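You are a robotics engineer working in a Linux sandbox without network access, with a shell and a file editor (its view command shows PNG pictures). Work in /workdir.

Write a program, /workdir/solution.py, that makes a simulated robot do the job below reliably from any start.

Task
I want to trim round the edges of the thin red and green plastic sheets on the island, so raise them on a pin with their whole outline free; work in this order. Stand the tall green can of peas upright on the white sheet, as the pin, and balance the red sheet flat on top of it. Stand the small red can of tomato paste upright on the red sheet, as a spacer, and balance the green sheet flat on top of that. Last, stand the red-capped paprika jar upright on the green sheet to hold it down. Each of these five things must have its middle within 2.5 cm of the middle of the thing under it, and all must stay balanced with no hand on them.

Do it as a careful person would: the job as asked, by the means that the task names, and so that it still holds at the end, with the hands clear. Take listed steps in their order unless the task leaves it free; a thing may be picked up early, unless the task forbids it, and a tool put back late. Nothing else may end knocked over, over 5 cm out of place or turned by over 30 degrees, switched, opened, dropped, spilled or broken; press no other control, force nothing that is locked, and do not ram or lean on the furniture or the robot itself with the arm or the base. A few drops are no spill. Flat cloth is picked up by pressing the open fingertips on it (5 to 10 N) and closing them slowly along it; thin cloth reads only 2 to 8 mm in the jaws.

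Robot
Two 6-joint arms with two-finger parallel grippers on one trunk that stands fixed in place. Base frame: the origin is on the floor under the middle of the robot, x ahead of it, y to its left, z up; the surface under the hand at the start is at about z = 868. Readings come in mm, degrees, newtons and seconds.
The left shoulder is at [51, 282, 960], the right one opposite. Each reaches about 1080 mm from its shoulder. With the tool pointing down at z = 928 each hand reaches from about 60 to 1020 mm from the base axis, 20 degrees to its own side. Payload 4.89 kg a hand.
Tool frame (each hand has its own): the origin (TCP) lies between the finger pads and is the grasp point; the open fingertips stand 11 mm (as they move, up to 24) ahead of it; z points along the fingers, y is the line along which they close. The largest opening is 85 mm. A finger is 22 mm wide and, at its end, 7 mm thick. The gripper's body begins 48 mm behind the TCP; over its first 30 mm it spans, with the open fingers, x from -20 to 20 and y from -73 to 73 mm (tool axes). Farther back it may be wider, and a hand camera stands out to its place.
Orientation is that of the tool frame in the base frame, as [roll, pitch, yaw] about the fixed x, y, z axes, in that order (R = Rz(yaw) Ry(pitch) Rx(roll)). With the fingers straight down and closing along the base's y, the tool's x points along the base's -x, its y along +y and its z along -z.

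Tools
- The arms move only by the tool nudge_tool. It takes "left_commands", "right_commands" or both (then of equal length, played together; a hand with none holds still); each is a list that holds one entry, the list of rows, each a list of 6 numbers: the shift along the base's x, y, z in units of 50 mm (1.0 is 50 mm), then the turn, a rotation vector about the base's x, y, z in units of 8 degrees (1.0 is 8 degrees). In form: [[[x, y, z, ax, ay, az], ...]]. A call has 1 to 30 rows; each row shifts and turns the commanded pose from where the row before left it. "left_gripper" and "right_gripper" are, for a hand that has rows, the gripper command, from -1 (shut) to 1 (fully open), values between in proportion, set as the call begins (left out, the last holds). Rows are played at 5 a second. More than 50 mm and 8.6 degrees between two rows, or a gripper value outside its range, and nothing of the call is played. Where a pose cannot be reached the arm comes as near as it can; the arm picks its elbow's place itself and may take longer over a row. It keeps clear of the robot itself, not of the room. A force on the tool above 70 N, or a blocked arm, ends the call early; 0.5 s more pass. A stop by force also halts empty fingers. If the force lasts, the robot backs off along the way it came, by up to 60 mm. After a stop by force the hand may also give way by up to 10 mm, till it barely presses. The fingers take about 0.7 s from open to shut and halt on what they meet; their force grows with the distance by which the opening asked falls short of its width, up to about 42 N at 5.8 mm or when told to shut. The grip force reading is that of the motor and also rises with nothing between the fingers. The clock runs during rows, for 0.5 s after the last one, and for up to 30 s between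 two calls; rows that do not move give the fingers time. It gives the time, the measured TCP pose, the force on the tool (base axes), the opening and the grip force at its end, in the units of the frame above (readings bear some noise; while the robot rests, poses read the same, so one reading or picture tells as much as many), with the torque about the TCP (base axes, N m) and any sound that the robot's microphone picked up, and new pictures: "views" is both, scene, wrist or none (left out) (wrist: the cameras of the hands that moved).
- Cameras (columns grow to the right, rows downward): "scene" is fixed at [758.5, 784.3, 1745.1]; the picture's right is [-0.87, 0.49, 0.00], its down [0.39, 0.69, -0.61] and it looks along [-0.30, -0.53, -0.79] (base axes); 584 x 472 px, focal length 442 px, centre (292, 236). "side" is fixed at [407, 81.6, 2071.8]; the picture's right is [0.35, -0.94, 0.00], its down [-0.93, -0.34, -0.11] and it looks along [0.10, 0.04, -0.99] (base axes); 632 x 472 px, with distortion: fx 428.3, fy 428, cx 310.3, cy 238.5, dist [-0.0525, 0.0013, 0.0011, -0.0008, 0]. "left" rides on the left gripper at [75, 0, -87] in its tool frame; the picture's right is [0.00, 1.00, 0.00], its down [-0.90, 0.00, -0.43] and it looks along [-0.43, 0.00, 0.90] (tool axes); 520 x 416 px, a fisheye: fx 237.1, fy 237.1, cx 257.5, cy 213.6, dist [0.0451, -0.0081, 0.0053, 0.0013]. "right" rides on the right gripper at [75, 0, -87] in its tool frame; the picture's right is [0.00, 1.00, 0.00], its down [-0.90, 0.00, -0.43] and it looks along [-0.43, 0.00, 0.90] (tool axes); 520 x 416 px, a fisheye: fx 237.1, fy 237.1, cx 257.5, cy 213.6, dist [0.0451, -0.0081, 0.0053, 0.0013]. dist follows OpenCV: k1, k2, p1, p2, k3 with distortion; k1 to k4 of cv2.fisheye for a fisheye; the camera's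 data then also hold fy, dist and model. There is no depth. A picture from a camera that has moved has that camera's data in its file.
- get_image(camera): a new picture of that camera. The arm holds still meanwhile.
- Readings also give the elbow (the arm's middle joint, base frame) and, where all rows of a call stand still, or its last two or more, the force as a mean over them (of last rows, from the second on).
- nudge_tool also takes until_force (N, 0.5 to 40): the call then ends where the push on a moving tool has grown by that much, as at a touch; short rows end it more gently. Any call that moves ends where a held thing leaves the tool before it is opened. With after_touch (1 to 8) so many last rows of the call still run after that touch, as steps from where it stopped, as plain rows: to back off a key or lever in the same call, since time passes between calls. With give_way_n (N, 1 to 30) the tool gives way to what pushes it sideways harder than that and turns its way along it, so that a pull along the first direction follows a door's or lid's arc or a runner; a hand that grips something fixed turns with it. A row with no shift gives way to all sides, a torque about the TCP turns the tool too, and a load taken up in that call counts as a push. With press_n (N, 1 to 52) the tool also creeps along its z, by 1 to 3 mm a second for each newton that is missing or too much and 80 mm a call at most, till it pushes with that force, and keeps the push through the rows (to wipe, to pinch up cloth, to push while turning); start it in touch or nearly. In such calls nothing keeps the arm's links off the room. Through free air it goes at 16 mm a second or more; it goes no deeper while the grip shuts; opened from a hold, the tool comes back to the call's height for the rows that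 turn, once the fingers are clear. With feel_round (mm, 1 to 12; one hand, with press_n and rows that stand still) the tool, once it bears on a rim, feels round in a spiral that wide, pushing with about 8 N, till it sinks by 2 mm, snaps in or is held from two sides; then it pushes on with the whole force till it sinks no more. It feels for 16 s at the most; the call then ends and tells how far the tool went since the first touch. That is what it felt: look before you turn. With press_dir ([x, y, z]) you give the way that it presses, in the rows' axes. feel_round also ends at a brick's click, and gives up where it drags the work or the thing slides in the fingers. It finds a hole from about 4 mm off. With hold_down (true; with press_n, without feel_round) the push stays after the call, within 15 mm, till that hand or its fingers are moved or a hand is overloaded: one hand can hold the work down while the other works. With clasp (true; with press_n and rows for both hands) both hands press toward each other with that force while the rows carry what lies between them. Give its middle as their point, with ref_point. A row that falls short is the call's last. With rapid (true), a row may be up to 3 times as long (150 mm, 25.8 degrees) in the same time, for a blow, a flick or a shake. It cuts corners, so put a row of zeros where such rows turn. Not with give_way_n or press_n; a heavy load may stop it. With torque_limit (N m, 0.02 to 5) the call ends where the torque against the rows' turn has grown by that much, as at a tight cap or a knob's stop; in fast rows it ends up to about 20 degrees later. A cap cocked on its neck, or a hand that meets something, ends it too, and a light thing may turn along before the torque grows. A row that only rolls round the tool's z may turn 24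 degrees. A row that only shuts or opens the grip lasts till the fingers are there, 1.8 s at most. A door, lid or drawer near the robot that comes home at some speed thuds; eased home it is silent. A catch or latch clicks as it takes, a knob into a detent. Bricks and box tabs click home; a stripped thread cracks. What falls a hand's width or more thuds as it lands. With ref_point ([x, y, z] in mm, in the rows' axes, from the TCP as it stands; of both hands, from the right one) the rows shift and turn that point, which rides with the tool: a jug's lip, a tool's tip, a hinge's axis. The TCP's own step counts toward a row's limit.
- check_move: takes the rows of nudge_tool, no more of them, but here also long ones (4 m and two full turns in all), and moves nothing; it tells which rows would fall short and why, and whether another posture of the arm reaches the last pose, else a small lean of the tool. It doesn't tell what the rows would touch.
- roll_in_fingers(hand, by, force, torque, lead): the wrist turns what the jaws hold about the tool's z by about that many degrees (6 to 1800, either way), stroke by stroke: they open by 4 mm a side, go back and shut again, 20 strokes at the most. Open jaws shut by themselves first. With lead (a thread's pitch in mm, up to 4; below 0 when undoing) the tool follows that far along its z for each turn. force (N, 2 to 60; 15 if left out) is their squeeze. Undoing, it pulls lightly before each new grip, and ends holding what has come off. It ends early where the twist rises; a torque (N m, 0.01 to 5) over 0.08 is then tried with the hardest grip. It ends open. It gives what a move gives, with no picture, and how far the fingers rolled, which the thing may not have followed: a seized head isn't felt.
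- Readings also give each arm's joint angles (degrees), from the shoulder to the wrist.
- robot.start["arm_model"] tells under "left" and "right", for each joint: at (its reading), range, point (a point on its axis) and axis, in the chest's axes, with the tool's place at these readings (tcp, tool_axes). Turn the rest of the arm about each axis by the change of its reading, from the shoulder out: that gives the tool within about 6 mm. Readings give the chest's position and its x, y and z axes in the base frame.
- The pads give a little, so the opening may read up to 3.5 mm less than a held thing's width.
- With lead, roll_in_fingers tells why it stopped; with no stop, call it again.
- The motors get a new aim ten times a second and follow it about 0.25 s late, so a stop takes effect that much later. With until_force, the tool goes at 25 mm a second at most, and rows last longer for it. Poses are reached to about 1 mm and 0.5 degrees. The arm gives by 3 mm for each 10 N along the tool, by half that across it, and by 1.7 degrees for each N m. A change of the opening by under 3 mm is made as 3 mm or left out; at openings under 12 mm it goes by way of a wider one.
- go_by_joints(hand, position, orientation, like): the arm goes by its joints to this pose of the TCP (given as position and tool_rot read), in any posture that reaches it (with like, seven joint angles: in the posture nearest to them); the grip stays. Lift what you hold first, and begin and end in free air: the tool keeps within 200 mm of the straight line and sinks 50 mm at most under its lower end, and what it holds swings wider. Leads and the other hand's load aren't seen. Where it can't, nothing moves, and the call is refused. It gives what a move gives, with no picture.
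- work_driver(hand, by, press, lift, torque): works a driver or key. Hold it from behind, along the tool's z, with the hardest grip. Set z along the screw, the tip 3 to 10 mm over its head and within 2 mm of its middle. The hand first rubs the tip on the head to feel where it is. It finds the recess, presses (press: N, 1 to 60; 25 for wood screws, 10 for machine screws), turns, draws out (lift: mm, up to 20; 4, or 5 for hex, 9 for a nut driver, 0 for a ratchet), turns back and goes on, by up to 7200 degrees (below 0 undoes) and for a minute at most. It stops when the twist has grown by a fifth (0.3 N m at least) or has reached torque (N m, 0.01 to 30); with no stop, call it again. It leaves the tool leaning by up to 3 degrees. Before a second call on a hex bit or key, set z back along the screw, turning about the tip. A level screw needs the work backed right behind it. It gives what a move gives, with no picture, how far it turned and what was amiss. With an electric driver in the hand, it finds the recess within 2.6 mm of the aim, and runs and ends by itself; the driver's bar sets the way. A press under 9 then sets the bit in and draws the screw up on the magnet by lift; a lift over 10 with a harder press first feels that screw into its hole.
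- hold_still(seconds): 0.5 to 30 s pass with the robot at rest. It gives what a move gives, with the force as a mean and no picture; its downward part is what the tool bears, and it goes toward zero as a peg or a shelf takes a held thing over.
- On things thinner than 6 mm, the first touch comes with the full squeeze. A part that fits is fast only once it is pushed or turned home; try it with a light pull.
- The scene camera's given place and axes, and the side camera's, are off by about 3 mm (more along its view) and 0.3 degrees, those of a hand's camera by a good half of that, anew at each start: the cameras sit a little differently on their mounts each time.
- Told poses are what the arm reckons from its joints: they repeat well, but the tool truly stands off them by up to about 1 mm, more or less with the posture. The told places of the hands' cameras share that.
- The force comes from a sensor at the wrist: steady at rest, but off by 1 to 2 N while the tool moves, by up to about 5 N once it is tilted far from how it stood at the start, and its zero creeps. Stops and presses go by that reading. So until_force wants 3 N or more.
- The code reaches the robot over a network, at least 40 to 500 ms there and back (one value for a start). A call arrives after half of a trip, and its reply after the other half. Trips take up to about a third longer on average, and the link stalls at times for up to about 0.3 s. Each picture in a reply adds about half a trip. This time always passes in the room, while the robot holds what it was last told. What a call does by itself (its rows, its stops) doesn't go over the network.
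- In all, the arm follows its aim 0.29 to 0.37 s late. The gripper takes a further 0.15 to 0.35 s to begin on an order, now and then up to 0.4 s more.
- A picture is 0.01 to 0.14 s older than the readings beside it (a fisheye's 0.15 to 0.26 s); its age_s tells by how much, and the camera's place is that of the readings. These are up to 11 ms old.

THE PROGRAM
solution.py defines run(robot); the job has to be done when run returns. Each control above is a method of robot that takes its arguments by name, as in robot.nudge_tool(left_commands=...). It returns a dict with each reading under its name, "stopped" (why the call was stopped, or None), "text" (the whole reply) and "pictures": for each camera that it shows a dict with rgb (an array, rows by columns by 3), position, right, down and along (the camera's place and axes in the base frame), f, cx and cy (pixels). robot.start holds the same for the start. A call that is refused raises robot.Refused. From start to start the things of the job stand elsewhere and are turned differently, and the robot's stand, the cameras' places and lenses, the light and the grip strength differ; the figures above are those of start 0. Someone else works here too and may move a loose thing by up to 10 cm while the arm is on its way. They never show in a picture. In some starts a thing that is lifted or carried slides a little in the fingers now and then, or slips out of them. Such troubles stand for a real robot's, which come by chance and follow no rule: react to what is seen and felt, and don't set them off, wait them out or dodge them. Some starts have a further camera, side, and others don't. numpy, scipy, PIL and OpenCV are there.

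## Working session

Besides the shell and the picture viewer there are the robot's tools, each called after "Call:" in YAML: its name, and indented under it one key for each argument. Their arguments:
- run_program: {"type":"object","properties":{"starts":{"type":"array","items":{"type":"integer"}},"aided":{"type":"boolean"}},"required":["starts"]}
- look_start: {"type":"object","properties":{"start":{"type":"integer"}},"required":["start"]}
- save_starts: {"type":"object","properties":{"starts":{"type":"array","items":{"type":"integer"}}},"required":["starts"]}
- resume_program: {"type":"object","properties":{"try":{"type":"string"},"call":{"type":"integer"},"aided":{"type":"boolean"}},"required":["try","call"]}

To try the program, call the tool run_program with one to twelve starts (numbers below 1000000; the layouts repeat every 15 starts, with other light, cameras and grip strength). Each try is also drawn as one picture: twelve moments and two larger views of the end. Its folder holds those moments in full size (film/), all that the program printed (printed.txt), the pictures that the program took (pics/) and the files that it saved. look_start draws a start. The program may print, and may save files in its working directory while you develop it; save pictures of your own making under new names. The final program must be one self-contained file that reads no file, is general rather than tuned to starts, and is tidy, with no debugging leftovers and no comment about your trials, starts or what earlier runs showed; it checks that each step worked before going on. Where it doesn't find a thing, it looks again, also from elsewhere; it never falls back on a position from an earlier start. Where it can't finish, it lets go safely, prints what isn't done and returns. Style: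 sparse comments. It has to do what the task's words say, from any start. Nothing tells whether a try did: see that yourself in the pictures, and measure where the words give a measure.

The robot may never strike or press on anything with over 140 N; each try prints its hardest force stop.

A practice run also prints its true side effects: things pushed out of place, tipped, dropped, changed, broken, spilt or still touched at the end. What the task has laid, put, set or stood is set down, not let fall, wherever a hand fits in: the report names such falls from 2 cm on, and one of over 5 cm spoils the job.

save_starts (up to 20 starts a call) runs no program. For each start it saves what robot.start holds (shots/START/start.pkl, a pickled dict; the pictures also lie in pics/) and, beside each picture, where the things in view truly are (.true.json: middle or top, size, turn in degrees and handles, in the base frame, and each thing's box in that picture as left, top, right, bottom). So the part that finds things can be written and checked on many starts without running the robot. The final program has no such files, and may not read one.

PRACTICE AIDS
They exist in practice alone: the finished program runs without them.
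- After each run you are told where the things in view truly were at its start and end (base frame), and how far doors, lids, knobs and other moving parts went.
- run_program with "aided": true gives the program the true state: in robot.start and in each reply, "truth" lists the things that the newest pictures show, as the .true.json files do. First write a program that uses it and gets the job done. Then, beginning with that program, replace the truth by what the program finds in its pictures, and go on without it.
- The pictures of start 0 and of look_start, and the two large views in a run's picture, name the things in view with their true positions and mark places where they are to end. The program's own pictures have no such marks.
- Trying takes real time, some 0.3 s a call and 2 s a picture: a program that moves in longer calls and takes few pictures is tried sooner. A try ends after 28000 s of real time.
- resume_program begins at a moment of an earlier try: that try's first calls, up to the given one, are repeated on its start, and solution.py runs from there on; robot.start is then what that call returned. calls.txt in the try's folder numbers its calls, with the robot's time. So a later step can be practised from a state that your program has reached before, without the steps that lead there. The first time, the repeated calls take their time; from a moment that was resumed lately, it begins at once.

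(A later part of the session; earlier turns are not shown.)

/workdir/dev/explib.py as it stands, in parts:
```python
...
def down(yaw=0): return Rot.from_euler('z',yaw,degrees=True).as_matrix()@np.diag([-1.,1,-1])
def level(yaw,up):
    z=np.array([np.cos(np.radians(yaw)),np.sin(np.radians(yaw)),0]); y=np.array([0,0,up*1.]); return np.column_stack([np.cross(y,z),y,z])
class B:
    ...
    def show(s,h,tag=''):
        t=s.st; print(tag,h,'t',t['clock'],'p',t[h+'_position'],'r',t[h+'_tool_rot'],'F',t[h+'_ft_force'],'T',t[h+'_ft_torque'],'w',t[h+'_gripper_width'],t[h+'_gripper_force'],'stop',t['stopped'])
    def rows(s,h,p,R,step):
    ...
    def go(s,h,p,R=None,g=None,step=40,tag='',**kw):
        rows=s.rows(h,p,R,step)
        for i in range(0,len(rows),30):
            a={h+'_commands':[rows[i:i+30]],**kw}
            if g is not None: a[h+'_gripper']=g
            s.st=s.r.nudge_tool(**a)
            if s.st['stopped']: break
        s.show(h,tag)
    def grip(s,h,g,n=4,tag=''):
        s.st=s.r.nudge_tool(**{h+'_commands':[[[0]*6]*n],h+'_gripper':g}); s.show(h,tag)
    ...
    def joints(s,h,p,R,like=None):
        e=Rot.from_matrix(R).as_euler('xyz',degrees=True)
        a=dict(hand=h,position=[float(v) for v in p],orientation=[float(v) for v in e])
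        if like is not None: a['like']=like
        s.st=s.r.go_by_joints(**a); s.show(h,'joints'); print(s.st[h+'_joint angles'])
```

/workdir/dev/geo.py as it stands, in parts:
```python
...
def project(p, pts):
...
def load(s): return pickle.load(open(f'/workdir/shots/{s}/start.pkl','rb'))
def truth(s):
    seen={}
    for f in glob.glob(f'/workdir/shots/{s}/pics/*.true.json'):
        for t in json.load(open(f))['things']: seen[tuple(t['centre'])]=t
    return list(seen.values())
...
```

Call:
run_program:
  starts: [0]
  aided: true

```text
start 0: the program ran to its end; ended at 87 s after 64 calls; force stops 0; side effects: spare board is still touched; picture: runs/002_start0/film.png
truly, at the start (base frame, mm): tin middle [570.0, 147.0, 922.0], turned -92.0 degrees; pot stand middle [631.0, -4.0, 871.0], turned 178.0 degrees; pot stand middle [592.0, 293.0, 871.0], turned 0.0 degrees; tin middle [576.0, 604.0, 903.0], turned -178.0 degrees; pot stand middle [648.0, -208.0, 871.0], turned 0.0 degrees; spice jar middle [617.0, -509.0, 915.0], turned -92.0 degrees
truly, at the end (base frame, mm): tin middle [639.0, 153.0, 922.0], turned -91.0 degrees; pot stand middle [631.0, -4.0, 871.0], turned 178.0 degrees; pot stand middle [580.0, -45.0, 924.0], turned 3.0 degrees; tin middle [576.0, 604.0, 903.0], turned -178.0 degrees; pot stand middle [648.0, -208.0, 871.0], turned 0.0 degrees; spice jar middle [617.0, -509.0, 915.0], turned -92.0 degrees; ball of mince middle [894.0, -180.0, 895.0], turned -96.0 degrees; walnut middle [867.0, 189.0, 886.0], turned 4.0 degrees
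truly, parts that move: bowl cupboard left door turns from 0 (shut) to 105 (open) degrees: 0 at the start, 0 to 0 on the way, 0 at the end
, 922.0] -91.0 0 [868.0, 976.0]
     left pot stand [631.0, -4.0, 871.0] 178.0 0 [868.0, 874.0]
     left pot stand [631.0, -3.0, 984.0] 0.0 0 [980.0, 987.0]
     left tin [576.0, 604.0, 903.0] -178.0 0 [868.0, 938.0]
     left pot stand [648.0, -208.0, 871.0] 0.0 0 [868.0, 874.0]
     left spice jar [617.0, -509.0, 915.0] -92.0 0 [868.0, 963.0]
     right tin [639.0, 153.0, 922.0] -91.0 0 [868.0, 976.0]
     right pot stand [631.0, -4.0, 871.0] 178.0 0 [868.0, 874.0]
     right pot stand [631.0, -3.0, 984.0] 0.0 0 [980.0, 987.0]
     right tin [576.0, 604.0, 903.0] -178.0 0 [868.0, 938.0]
     right pot stand [648.0, -208.0, 871.0] 0.0 0 [868.0, 874.0]
     right spice jar [617.0, -509.0, 915.0] -92.0 0 [868.0, 963.0]
open right t 82.9 p [546.1, -58.4, 983.6] r [90.0, 0.0, 135.0] F [-0.4, -0.9, -0.4] T [-0.03, 0.04, 0.02] w 43.2 1.0 stop None
     left tin [639.0, 153.0, 922.0] -91.0 0 [868.0, 976.0]
     left pot stand [631.0, -4.0, 871.0] 178.0 0 [868.0, 874.0]
     left pot stand [625.0, -5.0, 931.0] -1.0 25 [874.0, 988.0]
     left tin [576.0, 604.0, 903.0] -178.0 0 [868.0, 938.0]
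     left pot stand [648.0, -208.0, 871.0] 0.0 0 [868.0, 874.0]
     left spice jar [617.0, -509.0, 915.0] -92.0 0 [868.0, 963.0]
     right tin [639.0, 153.0, 922.0] -91.0 0 [868.0, 976.0]
     right pot stand [631.0, -4.0, 871.0] 178.0 0 [868.0, 874.0]
     right pot stand [625.0, -5.0, 931.0] -1.0 25 [874.0, 988.0]
     right tin [576.0, 604.0, 903.0] -178.0 0 [868.0, 938.0]
     right pot stand [648.0, -208.0, 871.0] 0.0 0 [868.0, 874.0]
     right spice jar [617.0, -509.0, 915.0] -92.0 0 [868.0, 963.0]
 right t 85.8 p [482.3, -121.9, 983.1] r [89.9, 0.0, 135.0] F [-0.1, -0.7, -0.7] T [-0.01, 0.01, 0.01] w 43.2 0.0 stop None
     left tin [639.0, 153.0, 922.0] -91.0 0 [868.0, 976.0]
     left pot stand [631.0, -4.0, 871.0] 178.0 0 [868.0, 874.0]
     left pot stand [580.0, -45.0, 924.0] 3.0 22 [874.0, 975.0]
     left tin [576.0, 604.0, 903.0] -178.0 0 [868.0, 938.0]
     left pot stand [648.0, -208.0, 871.0] 0.0 0 [868.0, 874.0]
     left spice jar [617.0, -509.0, 915.0] -92.0 0 [868.0, 963.0]
     right tin [639.0, 153.0, 922.0] -91.0 0 [868.0, 976.0]
     right pot stand [631.0, -4.0, 871.0] 178.0 0 [868.0, 874.0]
     right pot stand [580.0, -45.0, 924.0] 3.0 22 [874.0, 975.0]
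     right tin [576.0, 604.0, 903.0] -178.0 0 [868.0, 938.0]
     right pot stand [648.0, -208.0, 871.0] 0.0 0 [868.0, 874.0]
     right spice jar [617.0, -509.0, 915.0] -92.0 0 [868.0, 963.0]
```

```bash
cd /workdir; grep -v -E "spice jar|576.0, 604|648.0, -208|631.0, -4.0, 871|_joint|elbow|chest|^right_|^left_" runs/002_start0/printed.txt | cut -c1-200 | uniq | head -130; ls runs/002_start0 runs/002_start0/pics | head -30
```

```text
{'name': 'tin', 'centre': [570.0, 147.0, 922.0], 'size': [74.0, 72.0, 108.0], 'yaw': -92.0, 'tilt': 0, 'foot_top_z': [868.0, 976.0]}
hover left t 1.8 p [569.4, 147.0, 1040.1] r [179.9, -0.1, 180.0] F [-0.3, 0.3, 0.3] T [-0.05, -0.04, 0.02] w 85.2 0.0 stop None
     left tin [628.0, 152.0, 922.0] -92.0 0 [868.0, 976.0]
     left pot stand [592.0, 293.0, 871.0] 0.0 0 [868.0, 874.0]
dict_keys(['stopped', 'text', 'taken', 'truth', 'pictures'])
taken
 left t 3.9 p [570.3, 146.5, 956.1] r [-180.0, 0.0, 180.0] F [-0.2, -0.2, 0.5] T [0.02, -0.03, 0.02] w 85.2 0.0 stop None
grip left t 6.5 p [570.2, 146.5, 956.3] r [-180.0, 0.0, 180.0] F [-0.2, -0.2, 0.4] T [0.03, -0.02, 0.01] w 0.0 31.4 stop None
clock: 6.5
left joints allow a turn about the tool's z of: [190.0, -160.0]
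lift left t 7.8 p [570.3, 147.2, 986.3] r [-180.0, 0.0, 180.0] F [0.0, 0.0, 0.2] T [-0.01, 0.01, 0.0] w 0.0 31.7 stop None
     left tin [639.0, 153.0, 922.0] -91.0 0 [868.0, 976.0]
     left pot stand [592.0, 293.0, 871.0] 0.0 0 [868.0, 874.0]
 left t 10.6 p [630.7, -4.8, 986.2] r [-180.0, 0.0, 180.0] F [-0.2, 0.4, 0.2] T [-0.07, -0.02, 0.01] w 0.0 31.4 stop None
     left tin [639.0, 153.0, 922.0] -91.0 0 [868.0, 976.0]
     left pot stand [592.0, 293.0, 871.0] 0.0 0 [868.0, 874.0]
 left t 12.3 p [631.2, -3.2, 969.7] r [-180.0, 0.0, 180.0] F [0.0, -0.5, 0.4] T [0.07, 0.0, 0.0] w 0.0 31.6 stop None
touch left t 14.9 p [631.4, -3.5, 955.9] r [-180.0, 0.0, 180.0] F [0.1, 0.0, 0.7] T [-0.01, 0.02, 0.01] w 0.0 31.7 stop None
clock: 14.9
left joints allow a turn about the tool's z of: [200.0, -150.0]
open left t 17.4 p [631.6, -3.7, 955.0] r [-180.0, 0.0, 180.0] F [0.0, -0.2, 0.8] T [0.03, 0.0, 0.02] w 85.2 0.1 stop None
 left t 18.9 p [630.9, -4.5, 1050.4] r [-180.0, 0.0, 180.0] F [-0.1, -0.2, 0.1] T [0.05, -0.01, 0.01] w 85.2 0.1 stop None
     left tin [639.0, 153.0, 922.0] -91.0 0 [868.0, 976.0]
     left pot stand [592.0, 293.0, 871.0] 0.0 0 [868.0, 874.0]
 right t 21.4 p [479.4, -400.1, 1199.9] r [179.8, 0.1, 180.0] F [-0.1, 0.0, -0.2] T [-0.01, 0.0, -0.01] w 85.2 0.1 stop None
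 left t 24.1 p [559.2, 293.4, 1060.4] r [-179.8, 0.1, -180.0] F [0.2, -0.2, 0.0] T [0.04, 0.03, 0.0] w 85.2 0.0 stop None
     left tin [639.0, 153.0, 922.0] -91.0 0 [868.0, 976.0]
     left pot stand [592.0, 293.0, 871.0] 0.0 0 [868.0, 874.0]
 left t 26.5 p [612.1, 292.5, 899.8] r [180.0, -0.1, -180.0] F [0.1, 0.3, 0.6] T [-0.05, 0.01, 0.02] w 85.2 0.0 stop None
touch left t 29.5 p [612.7, 292.6, 884.5] r [180.0, 0.0, -180.0] F [0.2, 0.3, 1.0] T [-0.05, 0.03, 0.02] w 85.2 0.1 stop stopped in row 11 (left hand): the force on the tool changed by as much as was 
rest left t 31.2 p [612.6, 292.6, 884.5] r [180.0, 0.0, -180.0] F [-0.1, 0.0, 1.5] T [-0.01, 0.02, 0.02] w 85.2 0.5 stop None
drag left t 34.4 p [559.2, 293.0, 884.4] r [180.0, 0.1, -180.0] F [2.8, -0.1, 10.8] T [0.04, 0.11, 0.02] w 85.5 1.4 stop None
clock: 34.4
left joints allow a turn about the tool's z of: [170.0, -170.0]
     left tin [639.0, 153.0, 922.0] -91.0 0 [868.0, 976.0]
     left pot stand [539.0, 293.0, 871.0] 0.0 0 [868.0, 874.0]
 left t 36.1 p [557.3, 292.7, 939.9] r [180.0, 0.0, -180.0] F [-0.4, -0.3, -0.1] T [0.04, -0.06, 0.0] w 85.2 0.1 stop None
 left t 38.2 p [500.5, 400.3, 1101.0] r [-179.9, 0.1, -180.0] F [-0.1, -0.5, 0.0] T [0.08, 0.0, 0.0] w 85.2 0.1 stop None
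     left tin [639.0, 153.0, 922.0] -91.0 0 [868.0, 976.0]
     left pot stand [538.0, 293.0, 871.0] 0.0 0 [868.0, 874.0]
joints right t 42.4 p [449.9, -100.5, 1149.5] r [89.9, 0.1, 135.1] F [0.1, -1.1, 0.7] T [-0.04, 0.05, 0.06] w 85.2 0.0 stop None
[3.6, -20.5, 0.0, 126.6, 16.2, -48.4, -90.0]
every row is in reach
 right t 45.2 p [403.9, 89.1, 1050.4] r [89.9, 0.1, 135.0] F [0.3, -1.8, 0.6] T [-0.01, 0.01, 0.17] w 51.2 0.0 stop None
 right t 47.3 p [402.6, 188.9, 870.9] r [90.0, -0.4, 135.0] F [-0.5, -1.3, 0.7] T [-0.03, 0.03, 0.04] w 51.2 0.1 stop None
[52.0, 35.5, 0.0, 113.2, 58.7, -97.0, -89.6]
     right tin [639.0, 153.0, 922.0] -91.0 0 [868.0, 976.0]
     right pot stand [538.0, 293.0, 871.0] 0.0 0 [868.0, 874.0]
 right t 51.8 p [454.0, 237.4, 871.3] r [90.3, 0.2, 135.0] F [-0.2, -1.7, 0.4] T [-0.01, -0.01, 0.1] w 51.2 0.0 stop None
     right tin [639.0, 153.0, 922.0] -91.0 0 [868.0, 976.0]
     right pot stand [538.0, 293.0, 871.0] 0.0 0 [868.0, 874.0]
     left tin [639.0, 153.0, 922.0] -91.0 0 [868.0, 976.0]
     left pot stand [538.0, 293.0, 871.0] 0.0 0 [868.0, 874.0]
grip right t 54.9 p [453.9, 237.3, 871.3] r [90.2, 0.2, 135.0] F [-0.4, -1.3, -0.1] T [0.11, -0.04, 0.02] w 6.0 40.7 stop None
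     left tin [639.0, 153.0, 922.0] -91.0 0 [868.0, 976.0]
     left pot stand [538.0, 293.0, 871.0] 0.0 0 [868.0, 874.0]
lift right t 57.0 p [453.0, 237.4, 890.4] r [90.3, 0.5, 135.0] F [-0.2, -1.2, -1.3] T [-0.08, 0.13, 0.02] w 6.0 40.6 stop None
     left tin [639.0, 153.0, 922.0] -91.0 0 [868.0, 976.0]
     left pot stand [538.0, 293.0, 890.0] 0.0 1 [886.0, 893.0]
     right tin [639.0, 153.0, 922.0] -91.0 0 [868.0, 976.0]
     right pot stand [538.0, 293.0, 889.0] 0.0 1 [886.0, 893.0]
lift right t 60.5 p [513.2, 239.0, 1006.5] r [89.9, -0.2, 135.0] F [-0.3, -1.1, -1.6] T [-0.08, 0.1, 0.0] w 6.0 40.9 stop None
     left tin [639.0, 153.0, 922.0] -91.0 0 [868.0, 976.0]
     left pot stand [598.0, 295.0, 1006.0] 0.0 0 [1002.0, 1010.0]
 right t 64.8 p [546.1, -59.7, 1004.2] r [89.9, -0.2, 135.0] F [0.1, -1.1, -1.4] T [-0.09, 0.15, 0.05] w 6.0 40.9 stop None
 left t 67.8 p [579.1, 59.8, 1199.7] r [179.9, 0.0, -180.0] F [0.1, -0.2, 0.2] T [0.03, 0.03, 0.02] w 85.2 0.1 stop None
     left tin [639.0, 153.0, 922.0] -91.0 0 [868.0, 976.0]
     left pot stand [631.0, -4.0, 1004.0] 0.0 0 [1000.0, 1008.0]
     right tin [639.0, 153.0, 922.0] -91.0 0 [868.0, 976.0]
     right pot stand [631.0, -4.0, 1004.0] 0.0 0 [1000.0, 1008.0]
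lower right t 69.7 p [546.1, -59.3, 997.4] r [89.9, -0.2, 135.0] F [0.1, -1.6, -1.2] T [-0.11, 0.16, 0.12] w 6.0 41.1 stop None
lower right t 70.8 p [545.8, -59.2, 995.8] r [90.0, 0.3, 135.0] F [0.1, -1.2, -1.2] T [-0.11, 0.15, 0.09] w 6.0 40.7 stop None
lower right t 71.9 p [546.5, -58.5, 993.3] r [90.1, 0.2, 135.0] F [0.3, -1.3, -1.1] T [-0.11, 0.17, 0.11] w 6.0 40.8 stop None
lower right t 73.0 p [546.1, -59.5, 993.1] r [90.0, -0.4, 135.0] F [-0.1, -1.3, -1.2] T [-0.12, 0.14, 0.06] w 6.0 41.0 stop None
lower right t 74.2 p [545.2, -58.8, 990.3] r [90.1, 0.0, 135.0] F [-0.3, -1.5, -1.1] T [-0.11, 0.16, 0.08] w 6.0 40.8 stop None
lower right t 75.3 p [546.5, -58.4, 989.9] r [90.1, 0.0, 135.0] F [-0.1, -1.4, -0.7] T [-0.14, 0.19, 0.08] w 6.0 41.2 stop None
lower right t 76.4 p [545.9, -59.1, 987.6] r [89.8, 0.3, 135.0] F [0.2, -1.2, -1.2] T [-0.11, 0.15, 0.1] w 6.0 41.1 stop None
lower right t 77.5 p [545.9, -59.4, 986.5] r [90.2, -0.3, 135.0] F [-0.4, -1.0, -1.0] T [-0.13, 0.18, 0.02] w 6.0 41.2 stop None
lower right t 78.6 p [545.9, -59.4, 985.2] r [89.9, 0.0, 135.0] F [-0.1, -1.4, -0.8] T [-0.15, 0.19, 0.08] w 6.0 41.7 stop None
lower right t 79.8 p [546.2, -58.3, 983.8] r [89.9, 0.0, 135.0] F [0.2, -1.5, -0.8] T [-0.14, 0.2, 0.12] w 6.0 41.3 stop None
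     left tin [639.0, 153.0, 922.0] -91.0 0 [868.0, 976.0]
     left pot stand [631.0, -3.0, 984.0] 0.0 0 [980.0, 987.0]
     right tin [639.0, 153.0, 922.0] -91.0 0 [868.0, 976.0]
     right pot stand [631.0, -3.0, 984.0] 0.0 0 [980.0, 987.0]
open right t 82.9 p [546.1, -58.4, 983.6] r [90.0, 0.0, 135.0] F [-0.4, -0.9, -0.4] T [-0.03, 0.04, 0.02] w 43.2 1.0 stop None
     left tin [639.0, 153.0, 922.0] -91.0 0 [868.0, 976.0]
     left pot stand [625.0, -5.0, 931.0] -1.0 25 [874.0, 988.0]
     right tin [639.0, 153.0, 922.0] -91.0 0 [868.0, 976.0]
     right pot stand [625.0, -5.0, 931.0] -1.0 25 [874.0, 988.0]
 right t 85.8 p [482.3, -121.9, 983.1] r [89.9, 0.0, 135.0] F [-0.1, -0.7, -0.7] T [-0.01, 0.01, 0.01] w 43.2 0.0 stop None
     left tin [639.0, 153.0, 922.0] -91.0 0 [868.0, 976.0]
     left pot stand [580.0, -45.0, 924.0] 3.0 22 [874.0, 975.0]
     right tin [639.0, 153.0, 922.0] -91.0 0 [868.0, 976.0]
     right pot stand [580.0, -45.0, 924.0] 3.0 22 [874.0, 975.0]
runs/002_start0:
calls.txt
film
film.png
pics
printed.txt
solution.py

runs/002_start0/pics:
000_left.json
000_left.png
000_right.json
000_right.png
000_scene.json
000_scene.png
000_side.json
000_side.png
002_left.json
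002_left.png
007_left.json
007_left.png
009_left.json
009_left.png
016_left.json
016_left.png
020_left.json
020_left.png
026_left.json
026_left.png
030_left.json
```

View /workdir/runs/002_start0/film.png

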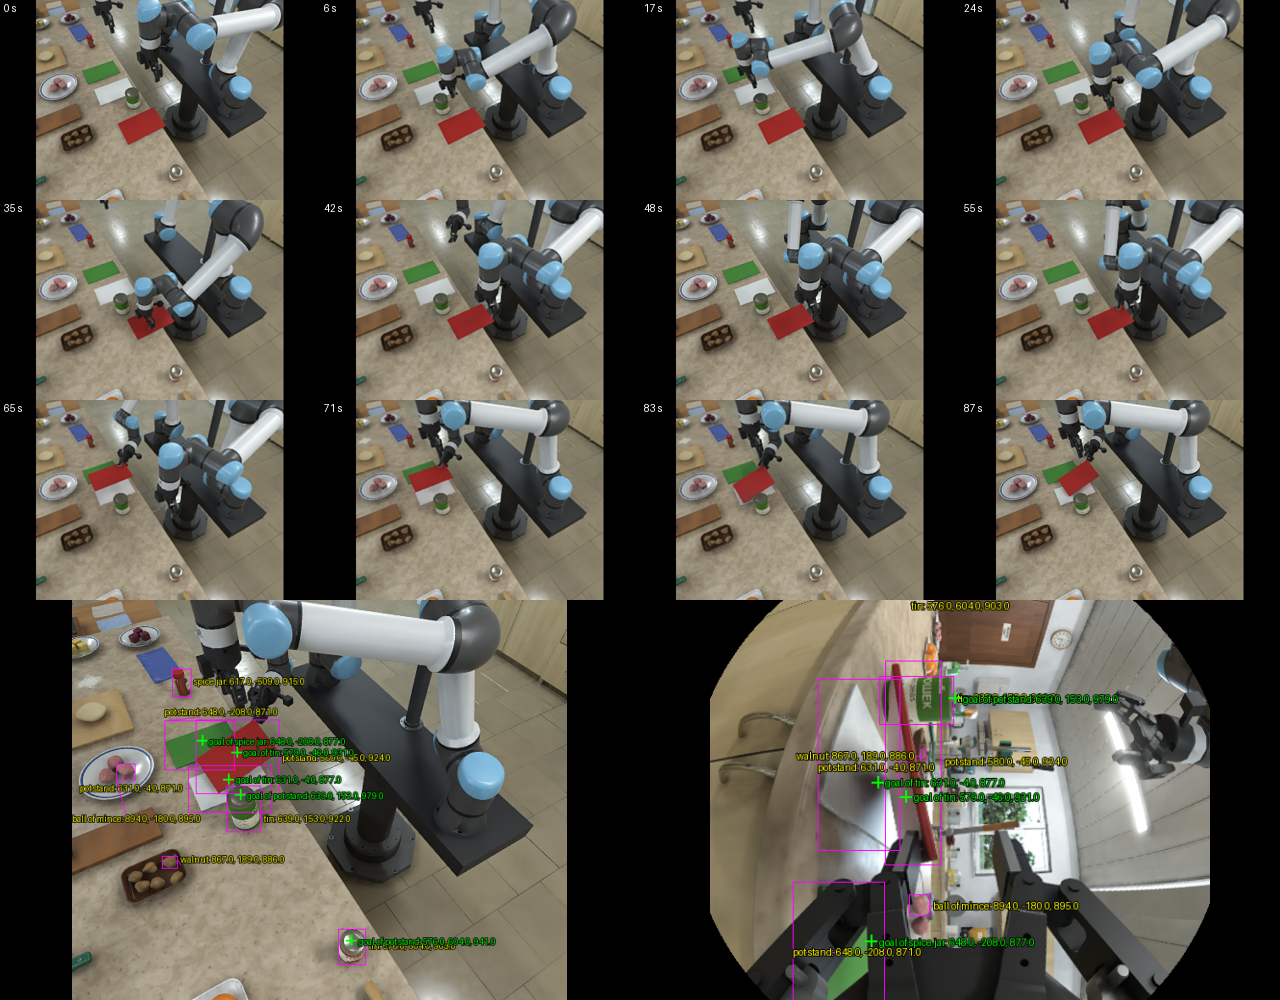

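```bash
cd /workdir; ls runs/002_start0/pics/*.png | xargs -n1 basename | tr '\n' ' '; python3 - <<'EOF'
import sys; sys.path.insert(0,'dev')
from geo import *
rows=[]
for name,h in (('tin',108),('tin',70),('spice jar',95)):
  for cam in ('left','right','scene','side'):
    r=[]
    for s in range(15):
        t=[t for t in truth(s) if t['name']==name and t['size'][2]==h][0]
        p=load(s)['pictures'][cam]; c=np.array(t['centre']); uv=project(p,c)
        sc=p['f']/np.linalg.norm(c-p['position'])*160/110
        M=np.array([[sc,0,uv[0]-55*sc],[0,sc,uv[1]-55*sc]])
        r.append(cv2.warpAffine(p['rgb'],M,(110,110),flags=cv2.WARP_INVERSE_MAP|cv2.INTER_CUBIC))
    if (cam=='right' and h==70) or (cam=='left' and h==95): continue
    rows.append(np.hstack(r))
cv2.imwrite('/tmp/o.png',np.vstack(rows)[...,::-1])
EOF
```

```text
000_left.png 000_right.png 000_scene.png 000_side.png 002_left.png 007_left.png 009_left.png 016_left.png 020_left.png 026_left.png 030_left.png 033_scene.png 037_right.png 038_scene.png 040_right.png 041_left.png 044_left.png 046_left.png 047_right.png 048_scene.png 050_left.png 054_left.png 055_right.png 068_left.png 069_right.png 072_left.png 073_right.png 075_left.png 076_right.png 
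```

View /tmp/o.png

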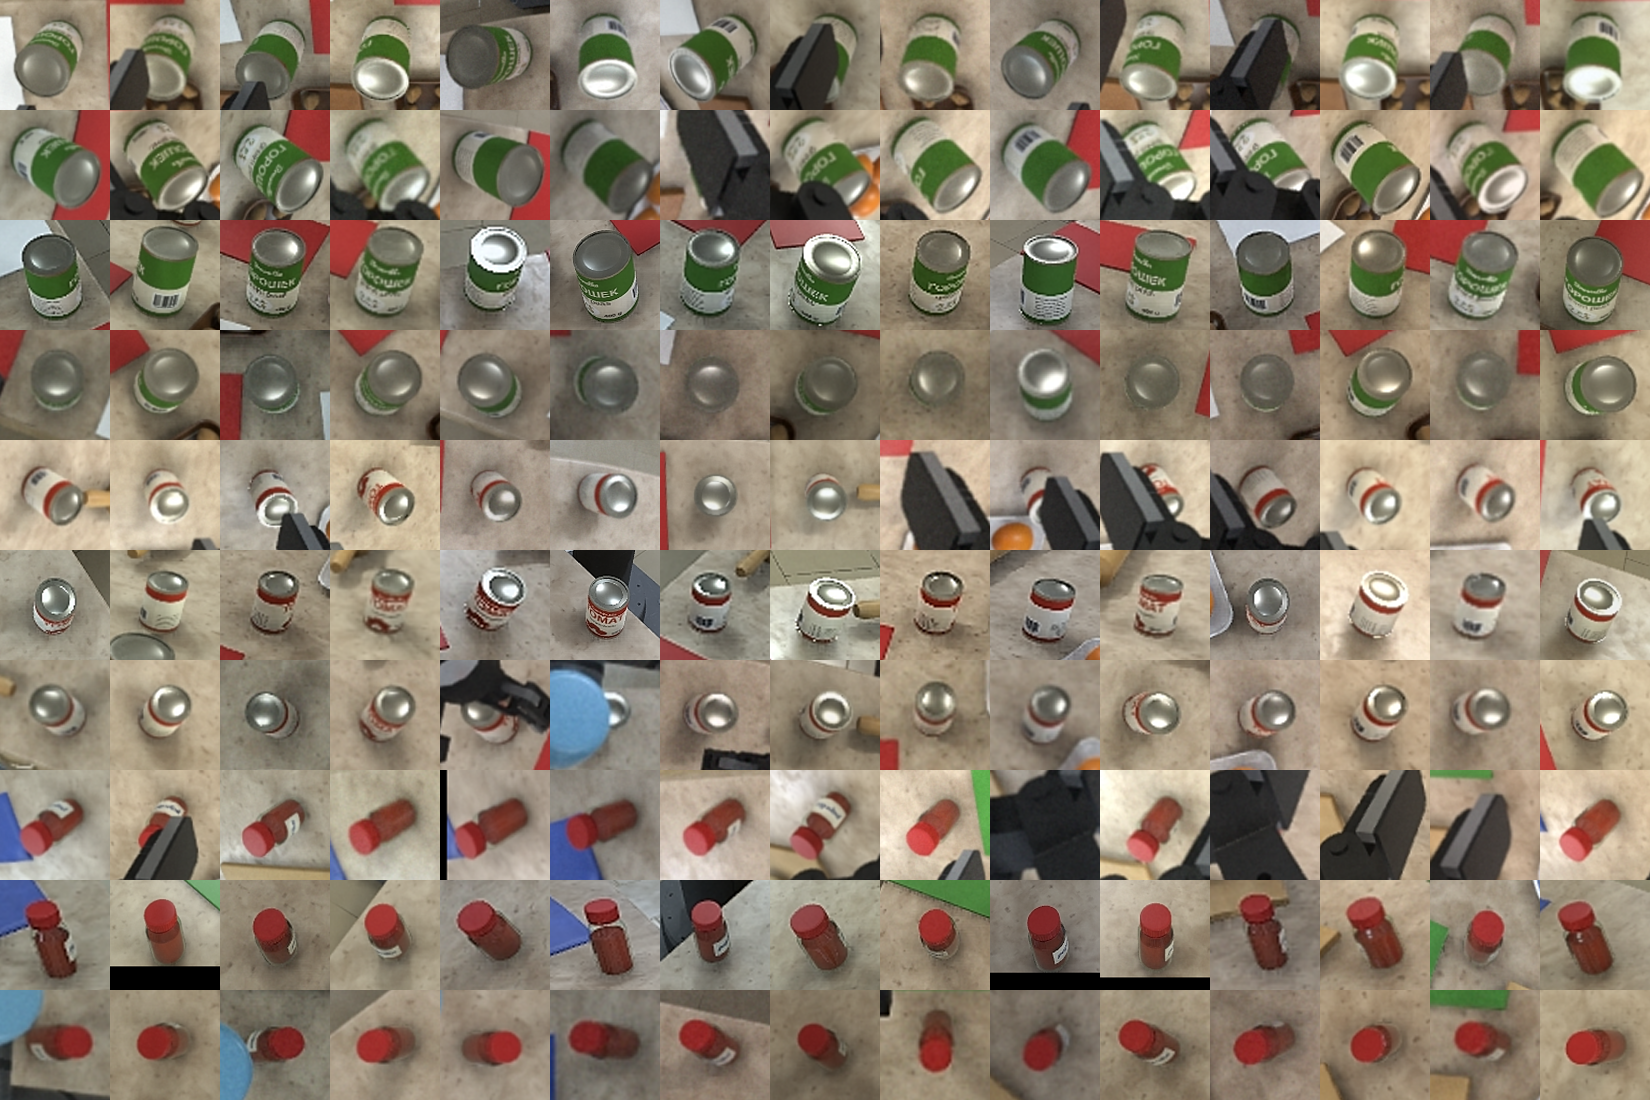

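```bash
cd /workdir; cat > dev/e2.py <<'EOF'
import pickle
CAN={'peas':(36.5,108),'tomato':(26.5,70),'jar':(24,95)}
class Job(B):
    def __init__(s,robot):
        super().__init__(robot); s.known={}; s.data=[]
        T=robot.start['truth']; sh=sorted([t for t in T if t['name']=='pot stand'],key=lambda t:t['centre'][1])
        for n,t in zip(('green','white','red'),sh): s.known[n]=t
        s.note(T); s.data.append(('start',robot.start['pictures'],dict(s.known),{k:v for k,v in robot.start.items() if k not in('pictures','truth')}))
    def note(s,T):
        for t in T or []:
            if t['name']=='tin': s.known['peas' if max(t['size'])>100 else 'tomato']=t
            elif t['name']=='spice jar': s.known['jar']=t
        sh=[t for t in T or [] if t['name']=='pot stand']
        left=['green','white','red']
        pairs=sorted((np.linalg.norm(np.subtract(t['centre'],s.known[n]['centre'])),i,n) for i,t in enumerate(sh) for n in left); used=set()
        for d,i,n in pairs:
            if n in left and i not in used: s.known[n]=sh[i]; left.remove(n); used.add(i)
    def see(s,tag,*cams,show=()):
        pics={}
        for c in cams:
            o=s.r.get_image(camera=c); pics.update(o['pictures']); s.note(o['truth'])
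        s.data.append((tag,pics,dict(s.known),{k:v for k,v in s.st.items() if k not in('pictures','truth')}))
        for n in show:
            t=s.known[n]; print('    ',tag,n,t['centre'],t['yaw'],t['tilt'],t['foot_top_z'])
    def c(s,n): return np.array(s.known[n]['centre'],float)
    def show(s,h,tag=''):
        if tag or s.st['stopped']: super().show(h,tag)
    def high(s,h,p,R,z=1200,**k):
        a=s.p(h); z=max(z,p[2])
        if a[2]<z-5: s.go(h,[a[0],a[1],z])
        s.go(h,[p[0],p[1],z],R,**k)
        if p[2]<z-1: s.go(h,p,R)
    def park(s,h): s.high(h,[470,480 if h=='left' else -480,1200],down(),g=1)
    def can(s,h,n,on):
        r,H=CAN[n]; o='right' if h=='left' else 'left'
        for att in range(3):
            c=s.c(n); top=c[2]+H/2
            if s.known[n]['tilt']>10: print('FALLEN',n); return False
            s.high(h,[c[0]-20,c[1],top+70],down(),g=1); s.see('hover '+n,h,'scene',show=[n])
            if np.linalg.norm(s.c(n)-c)>5: print('MOVED',n); continue
            s.go(h,[c[0],c[1],top+25],down()); s.go(h,[c[0],c[1],top-20],down(),step=10,until_force=8); s.see('between '+n,h,show=[n])
            s.grip(h,-1,tag='grip '+n)
            s.go(h,[c[0],c[1],top+5],step=10,tag='lift'); s.see('held '+n,h,show=[n])
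            t=s.c(on); z=t[2]+3+H-20
            s.go(h,[c[0],c[1],z+25],step=25,tag='up'); s.see('up '+n,h,show=[n])
            if s.st[h+'_gripper_width']>20:
                s.go(h,[t[0],t[1],z+25],down(),step=25,tag='over'); s.see('over '+n,h,o,show=[n,on])
            if s.st[h+'_gripper_width']<20 or s.st['stopped']:
                print('LOST',n); s.grip(h,1); s.high(h,s.p(h)+[0,0,60],down()); s.see('lost '+n,h,o,'scene','side',show=[n]); continue
            p=s.p(h); p[:2]+=(s.c(on)-s.c(n))[:2]; gap=s.known[n]['foot_top_z'][0]-s.known[on]['foot_top_z'][1]
            s.go(h,p-[0,0,gap-6],down(),step=10)
            s.go(h,p-[0,0,gap+6],step=1,until_force=3.5,tag='touch')
            s.grip(h,1,tag='open'); p=s.p(h)
            s.go(h,p+[0,0,50],step=15); s.go(h,p+[-20,0,90]); s.see('placed '+n,h,o,'scene',show=[n,on]); return True
    def sheet(s,h,n,on,edge):
        o='right' if h=='left' else 'left'; sg=1 if h=='right' else -1
        for att in range(4):
            c=s.c(n); s.high(o,[c[0]-30,c[1],1090],down(),g=1); s.see('hover '+n,o,show=[n])
            if np.linalg.norm(s.c(n)-c)>5: print('MOVED',n); continue
            yaw=(s.known[n]['yaw']+90)%180-90; dx=edge+35-c[0]
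            if abs(dx)<5 and abs(yaw)<4: break
            s.go(o,[c[0]+15,c[1],893],down(yaw),step=30); s.go(o,[c[0]+15,c[1],878],step=2,until_force=4,tag='touch')
            k=int(abs(dx)/6)+2
            s.st=s.r.nudge_tool(**{o+'_commands':[[[0]*6]*3+[[dx/k/50,0,0,0,0,-yaw/k/8]]*k]},press_n=10); s.show(o,'drag')
            s.go(o,s.p(o)+[0,0,40],step=20); s.see('dragged '+n,o,show=[n])
        c=s.c(n); s.high(o,[c[0]-10,c[1]+sg*70,1150],down())
        R=level(42*sg,sg); d=R[:,2]; g=c+[-82,-55*sg,0]
        s.high(h,[450,-330*sg,1200],down())
        s.joints(h,[420,-200*sg,1150],R,like=[25,0,0,120,30,-65,-90*sg if h=='right' else 90])
        pre=g-65*d
        s.go(h,[pre[0],pre[1],1020],R,g=0); s.go(h,pre,R,tag='pre'); print(s.st[h+'_joint angles']); s.see('pre '+n,o,h,show=[n])
        g+=s.c(n)-c; c=s.c(n)
        s.go(h,g,R,step=10,until_force=6); s.grip(h,-1,tag='grip '+n)
        s.go(h,g+[0,0,15],step=5,tag='lift'); s.go(h,g+[60,0,15],step=15); s.see('held '+n,o,h,show=[n])
        z=s.known[on]['foot_top_z'][1]+3; t=s.c(on)
        s.high(o,[t[0]-40,t[1]+sg*70,z+230],down(),z=1250)
        if s.st[h+'_gripper_width']>3:
            s.go(h,[g[0]+60,g[1],z+20],R,step=20,tag='up'); s.see('up '+n,o,show=[n,on]); t=s.c(on)
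        if s.st[h+'_gripper_width']>3:
            p=g-c+[t[0],t[1],z+20]; s.go(h,p,R,step=20,tag='over'); s.see('over '+n,o,h,'scene',show=[n,on])
        if s.st[h+'_gripper_width']<3 or s.st['stopped']:
            print('LOST',n); s.see('lost '+n,h,o,'scene','side',show=[n]); return False
        p=s.p(h); p[:2]+=(s.c(on)-s.c(n))[:2]; gap=s.c(n)[2]-z
        s.go(h,p-[0,0,gap-6],R,step=10); s.grip(h,-1,2,tag='before')
        s.go(h,p-[0,0,gap+6],step=1,until_force=3,tag='touch'); s.grip(h,-1,2,tag='rest'); s.see('touch '+n,h,show=[n])
        s.grip(h,-0.3,tag='open')
        s.go(h,s.p(h)-90*d,R,step=15); s.see('placed '+n,o,h,'scene',show=[n,on])
        p=s.p(h); s.go(h,[380,-200*sg,1150],R); s.joints(h,[450,-330*sg,1200],down(),like=[10,0,0,85,85,90,10])
        return True
def run(robot):
    j=Job(robot)
    try:
        x=[t['centre'][0] for t in robot.start['truth'] if t['name']=='nut dish']
        p=robot.start['pictures']
        edge=find_edge(robot.start); print('edge',edge)
        j.high('right',[j.c('white')[0]-30,j.c('white')[1]-100,1200],down()); j.see('survey','right',show=['white']); j.park('right')
        if not j.can('left','peas','white'): return
        if not j.sheet('right','red','peas',edge): return
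        if not j.can('left','tomato','red'): return
        j.park('left')
        if not j.sheet('left','green','tomato',edge): return
        if not j.can('right','jar','green'): return
        j.park('right'); j.see('end','left','right','scene','side',show=['white','peas','red','tomato','green','jar'])
    finally:
        pickle.dump(j.data,open('data.pkl','wb'))
EOF
cat > dev/edge0.py <<'EOF'
def find_edge(st):
    tot=0; xs=np.arange(300,600,2.)
    for p in st['pictures'].values():
        X,Y=np.meshgrid(xs,np.arange(-500,600,5.),indexing='ij')
        uv=project(p,np.stack([X,Y,np.full(X.shape,868.)],-1)).astype(np.float32)
        o=cv2.remap(p['rgb'],uv[...,0],uv[...,1],cv2.INTER_LINEAR).astype(float)
        g=np.zeros(len(xs)); g[3:-3]=np.linalg.norm(np.median(o[6:]-o[:-6],axis=1),axis=1); tot=tot+np.sqrt(g)
    return xs[np.argmax(tot)]
EOF
cd dev; python3 - <<'EOF'
from geo import *
exec(open('edge0.py').read())
print([find_edge(load(s)) for s in range(15)])
EOF
cd ..; (cat dev/explib.py; echo "import cv2"; sed -n '/^def project/,/^def ortho/p' dev/geo.py | head -n -1; cat dev/edge0.py dev/e2.py) > solution.py
```

```text
[np.float64(504.0), np.float64(448.0), np.float64(402.0), np.float64(450.0), np.float64(396.0), np.float64(400.0), np.float64(448.0), np.float64(456.0), np.float64(502.0), np.float64(452.0), np.float64(502.0), np.float64(448.0), np.float64(450.0), np.float64(396.0), np.float64(500.0)]
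```

Call:
run_program:
  starts: [1]
  aided: true

```text
start 1: the program ran to its end; ended at 278 s after 226 calls; force stops 0; side effects: tomato paste tin tipped; tomato paste tin on the floor; spare board was pushed out of place; spare board was dropped, not set down; picture: runs/003_start1/film.png
truly, at the start (base frame, mm): tin middle [714.0, 315.0, 922.0], turned -88.0 degrees; pot stand middle [610.0, 112.0, 871.0], turned 0.0 degrees; pot stand middle [548.0, 270.0, 871.0], turned 0.0 degrees; tin middle [641.0, 527.0, 903.0], turned -176.0 degrees; pot stand middle [628.0, -55.0, 871.0], turned 0.0 degrees; spice jar middle [646.0, -216.0, 915.0], turned -102.0 degrees; walnut middle [814.0, 333.0, 883.0], turned 12.0 degrees; orange half middle [819.0, 529.0, 889.0], turned 20.0 degrees; walnut middle [817.0, 281.0, 886.0], turned 4.0 degrees; walnut middle [860.0, 323.0, 886.0], turned 6.0 degrees; orange half middle [819.0, 611.0, 889.0], turned 48.0 degrees; nut dish middle [860.0, 302.0, 880.0], turned 0.0 degrees
truly, at the end (base frame, mm): tin middle [527.0, 115.0, 922.0], turned -29.0 degrees; pot stand middle [555.0, -53.0, 871.0], turned 8.0 degrees; pot stand middle [518.0, 233.0, 877.0], turned -15.0 degrees; tin middle [210.0, 904.0, 27.0], turned -52.0 degrees; pot stand middle [563.0, 274.0, 871.0], turned 73.0 degrees; spice jar middle [564.0, 274.0, 927.0], turned -91.0 degrees
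truly, parts that move: nut cracker lever turns from 0 (shut) to 62 (open) degrees: -0 at the start, -0 to -0 on the way, -0 at the end; citrus press ram slides from 0 (shut) to 72 (open) mm: -0 at the start, -0 to -0 on the way, -0 at the end; bowl cupboard left door turns from 0 (shut) to 105 (open) degrees: 0 at the start, 0 to 0 on the way, 0 at the end; tool chest top drawer slides from 0 (shut) to 224 (open) mm: 0 at the start, 0 to 0 on the way, 0 at the end
s on the row's line, as far along as the tool got
rest left t 234.1 p [494.6, 95.5, 1062.6] r [-89.7, -0.1, -131.7] F [-1.3, -2.6, -3.3] T [-0.38, -0.35, 0.35] w 6.0 30.1 stop None
     touch green green [578.0, 42.0, 1063.0] 1.0 0 [1060.0, 1066.0]
open left t 236.4 p [494.5, 95.5, 1062.7] r [-90.2, 0.0, -131.7] F [-1.5, -2.1, -3.4] T [-0.34, -0.34, 0.34] w 30.0 0.0 stop None
     placed green green [560.0, 263.0, 895.0] 70.0 11 [868.0, 923.0]
     placed green tomato [579.0, 46.0, 1021.0] 179.0 8 [982.0, 1060.0]
joints left t 243.1 p [449.8, 330.0, 1200.1] r [180.0, -0.2, -180.0] F [-0.6, 0.7, -0.6] T [-0.12, -0.06, -0.02] w 30.0 0.1 stop None
[-6.6, -14.7, 0.0, 94.2, 79.3, 90.0, -6.6]
     hover jar jar [656.0, -297.0, 915.0] -91.0 0 [868.0, 963.0]
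     between jar jar [656.0, -297.0, 915.0] -91.0 0 [868.0, 963.0]
grip jar right t 254.9 p [655.5, -296.9, 941.9] r [-179.9, -0.2, 179.6] F [1.1, 0.0, 0.9] T [0.01, 0.16, -0.01] w 48.0 30.0 stop None
lift right t 256.2 p [656.5, -296.9, 967.6] r [-179.9, -0.2, 179.6] F [0.3, -0.5, -1.2] T [0.07, 0.05, -0.03] w 48.0 30.5 stop None
     held jar jar [657.0, -297.0, 941.0] -91.0 0 [894.0, 989.0]
up right t 257.3 p [656.3, -296.6, 973.8] r [-179.9, -0.2, 179.6] F [0.7, -0.7, -0.9] T [0.1, 0.12, -0.02] w 48.0 30.0 stop None
     up jar jar [657.0, -297.0, 948.0] -91.0 0 [900.0, 995.0]
over right t 263.0 p [562.5, 274.5, 974.0] r [-179.8, 0.1, -179.9] F [1.4, -0.3, -1.3] T [0.03, 0.2, 0.0] w 48.0 30.5 stop None
     over jar jar [563.0, 274.0, 948.0] -91.0 1 [900.0, 996.0]
     over jar green [563.0, 274.0, 871.0] 73.0 0 [868.0, 874.0]
touch right t 265.8 p [562.3, 274.7, 954.4] r [-179.9, 0.1, -179.9] F [0.4, -0.1, 1.0] T [0.01, 0.03, 0.01] w 48.0 30.6 stop stopped in row 3 (right hand): the force on the tool changed by as much as was asked; the commanded pose now lies on the row's line, as far along as the tool got
open right t 267.9 p [562.3, 274.7, 954.4] r [-179.9, 0.1, -179.9] F [0.3, -0.1, 0.6] T [0.0, 0.05, 0.02] w 84.8 0.1 stop None
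     placed jar jar [564.0, 274.0, 927.0] -91.0 0 [880.0, 975.0]
     placed jar green [563.0, 274.0, 871.0] 73.0 0 [868.0, 874.0]
     end white [555.0, -53.0, 871.0] 8.0 0 [868.0, 874.0]
     end peas [527.0, 115.0, 922.0] -29.0 0 [868.0, 976.0]
     end red [518.0, 233.0, 877.0] -15.0 0 [874.0, 880.0]
     end tomato [210.0, 904.0, 27.0] -52.0 90 [-7.0, 61.0]
     end green [563.0, 274.0, 871.0] 73.0 0 [868.0, 874.0]
     end jar [564.0, 274.0, 927.0] -91.0 0 [880.0, 975.0]
```

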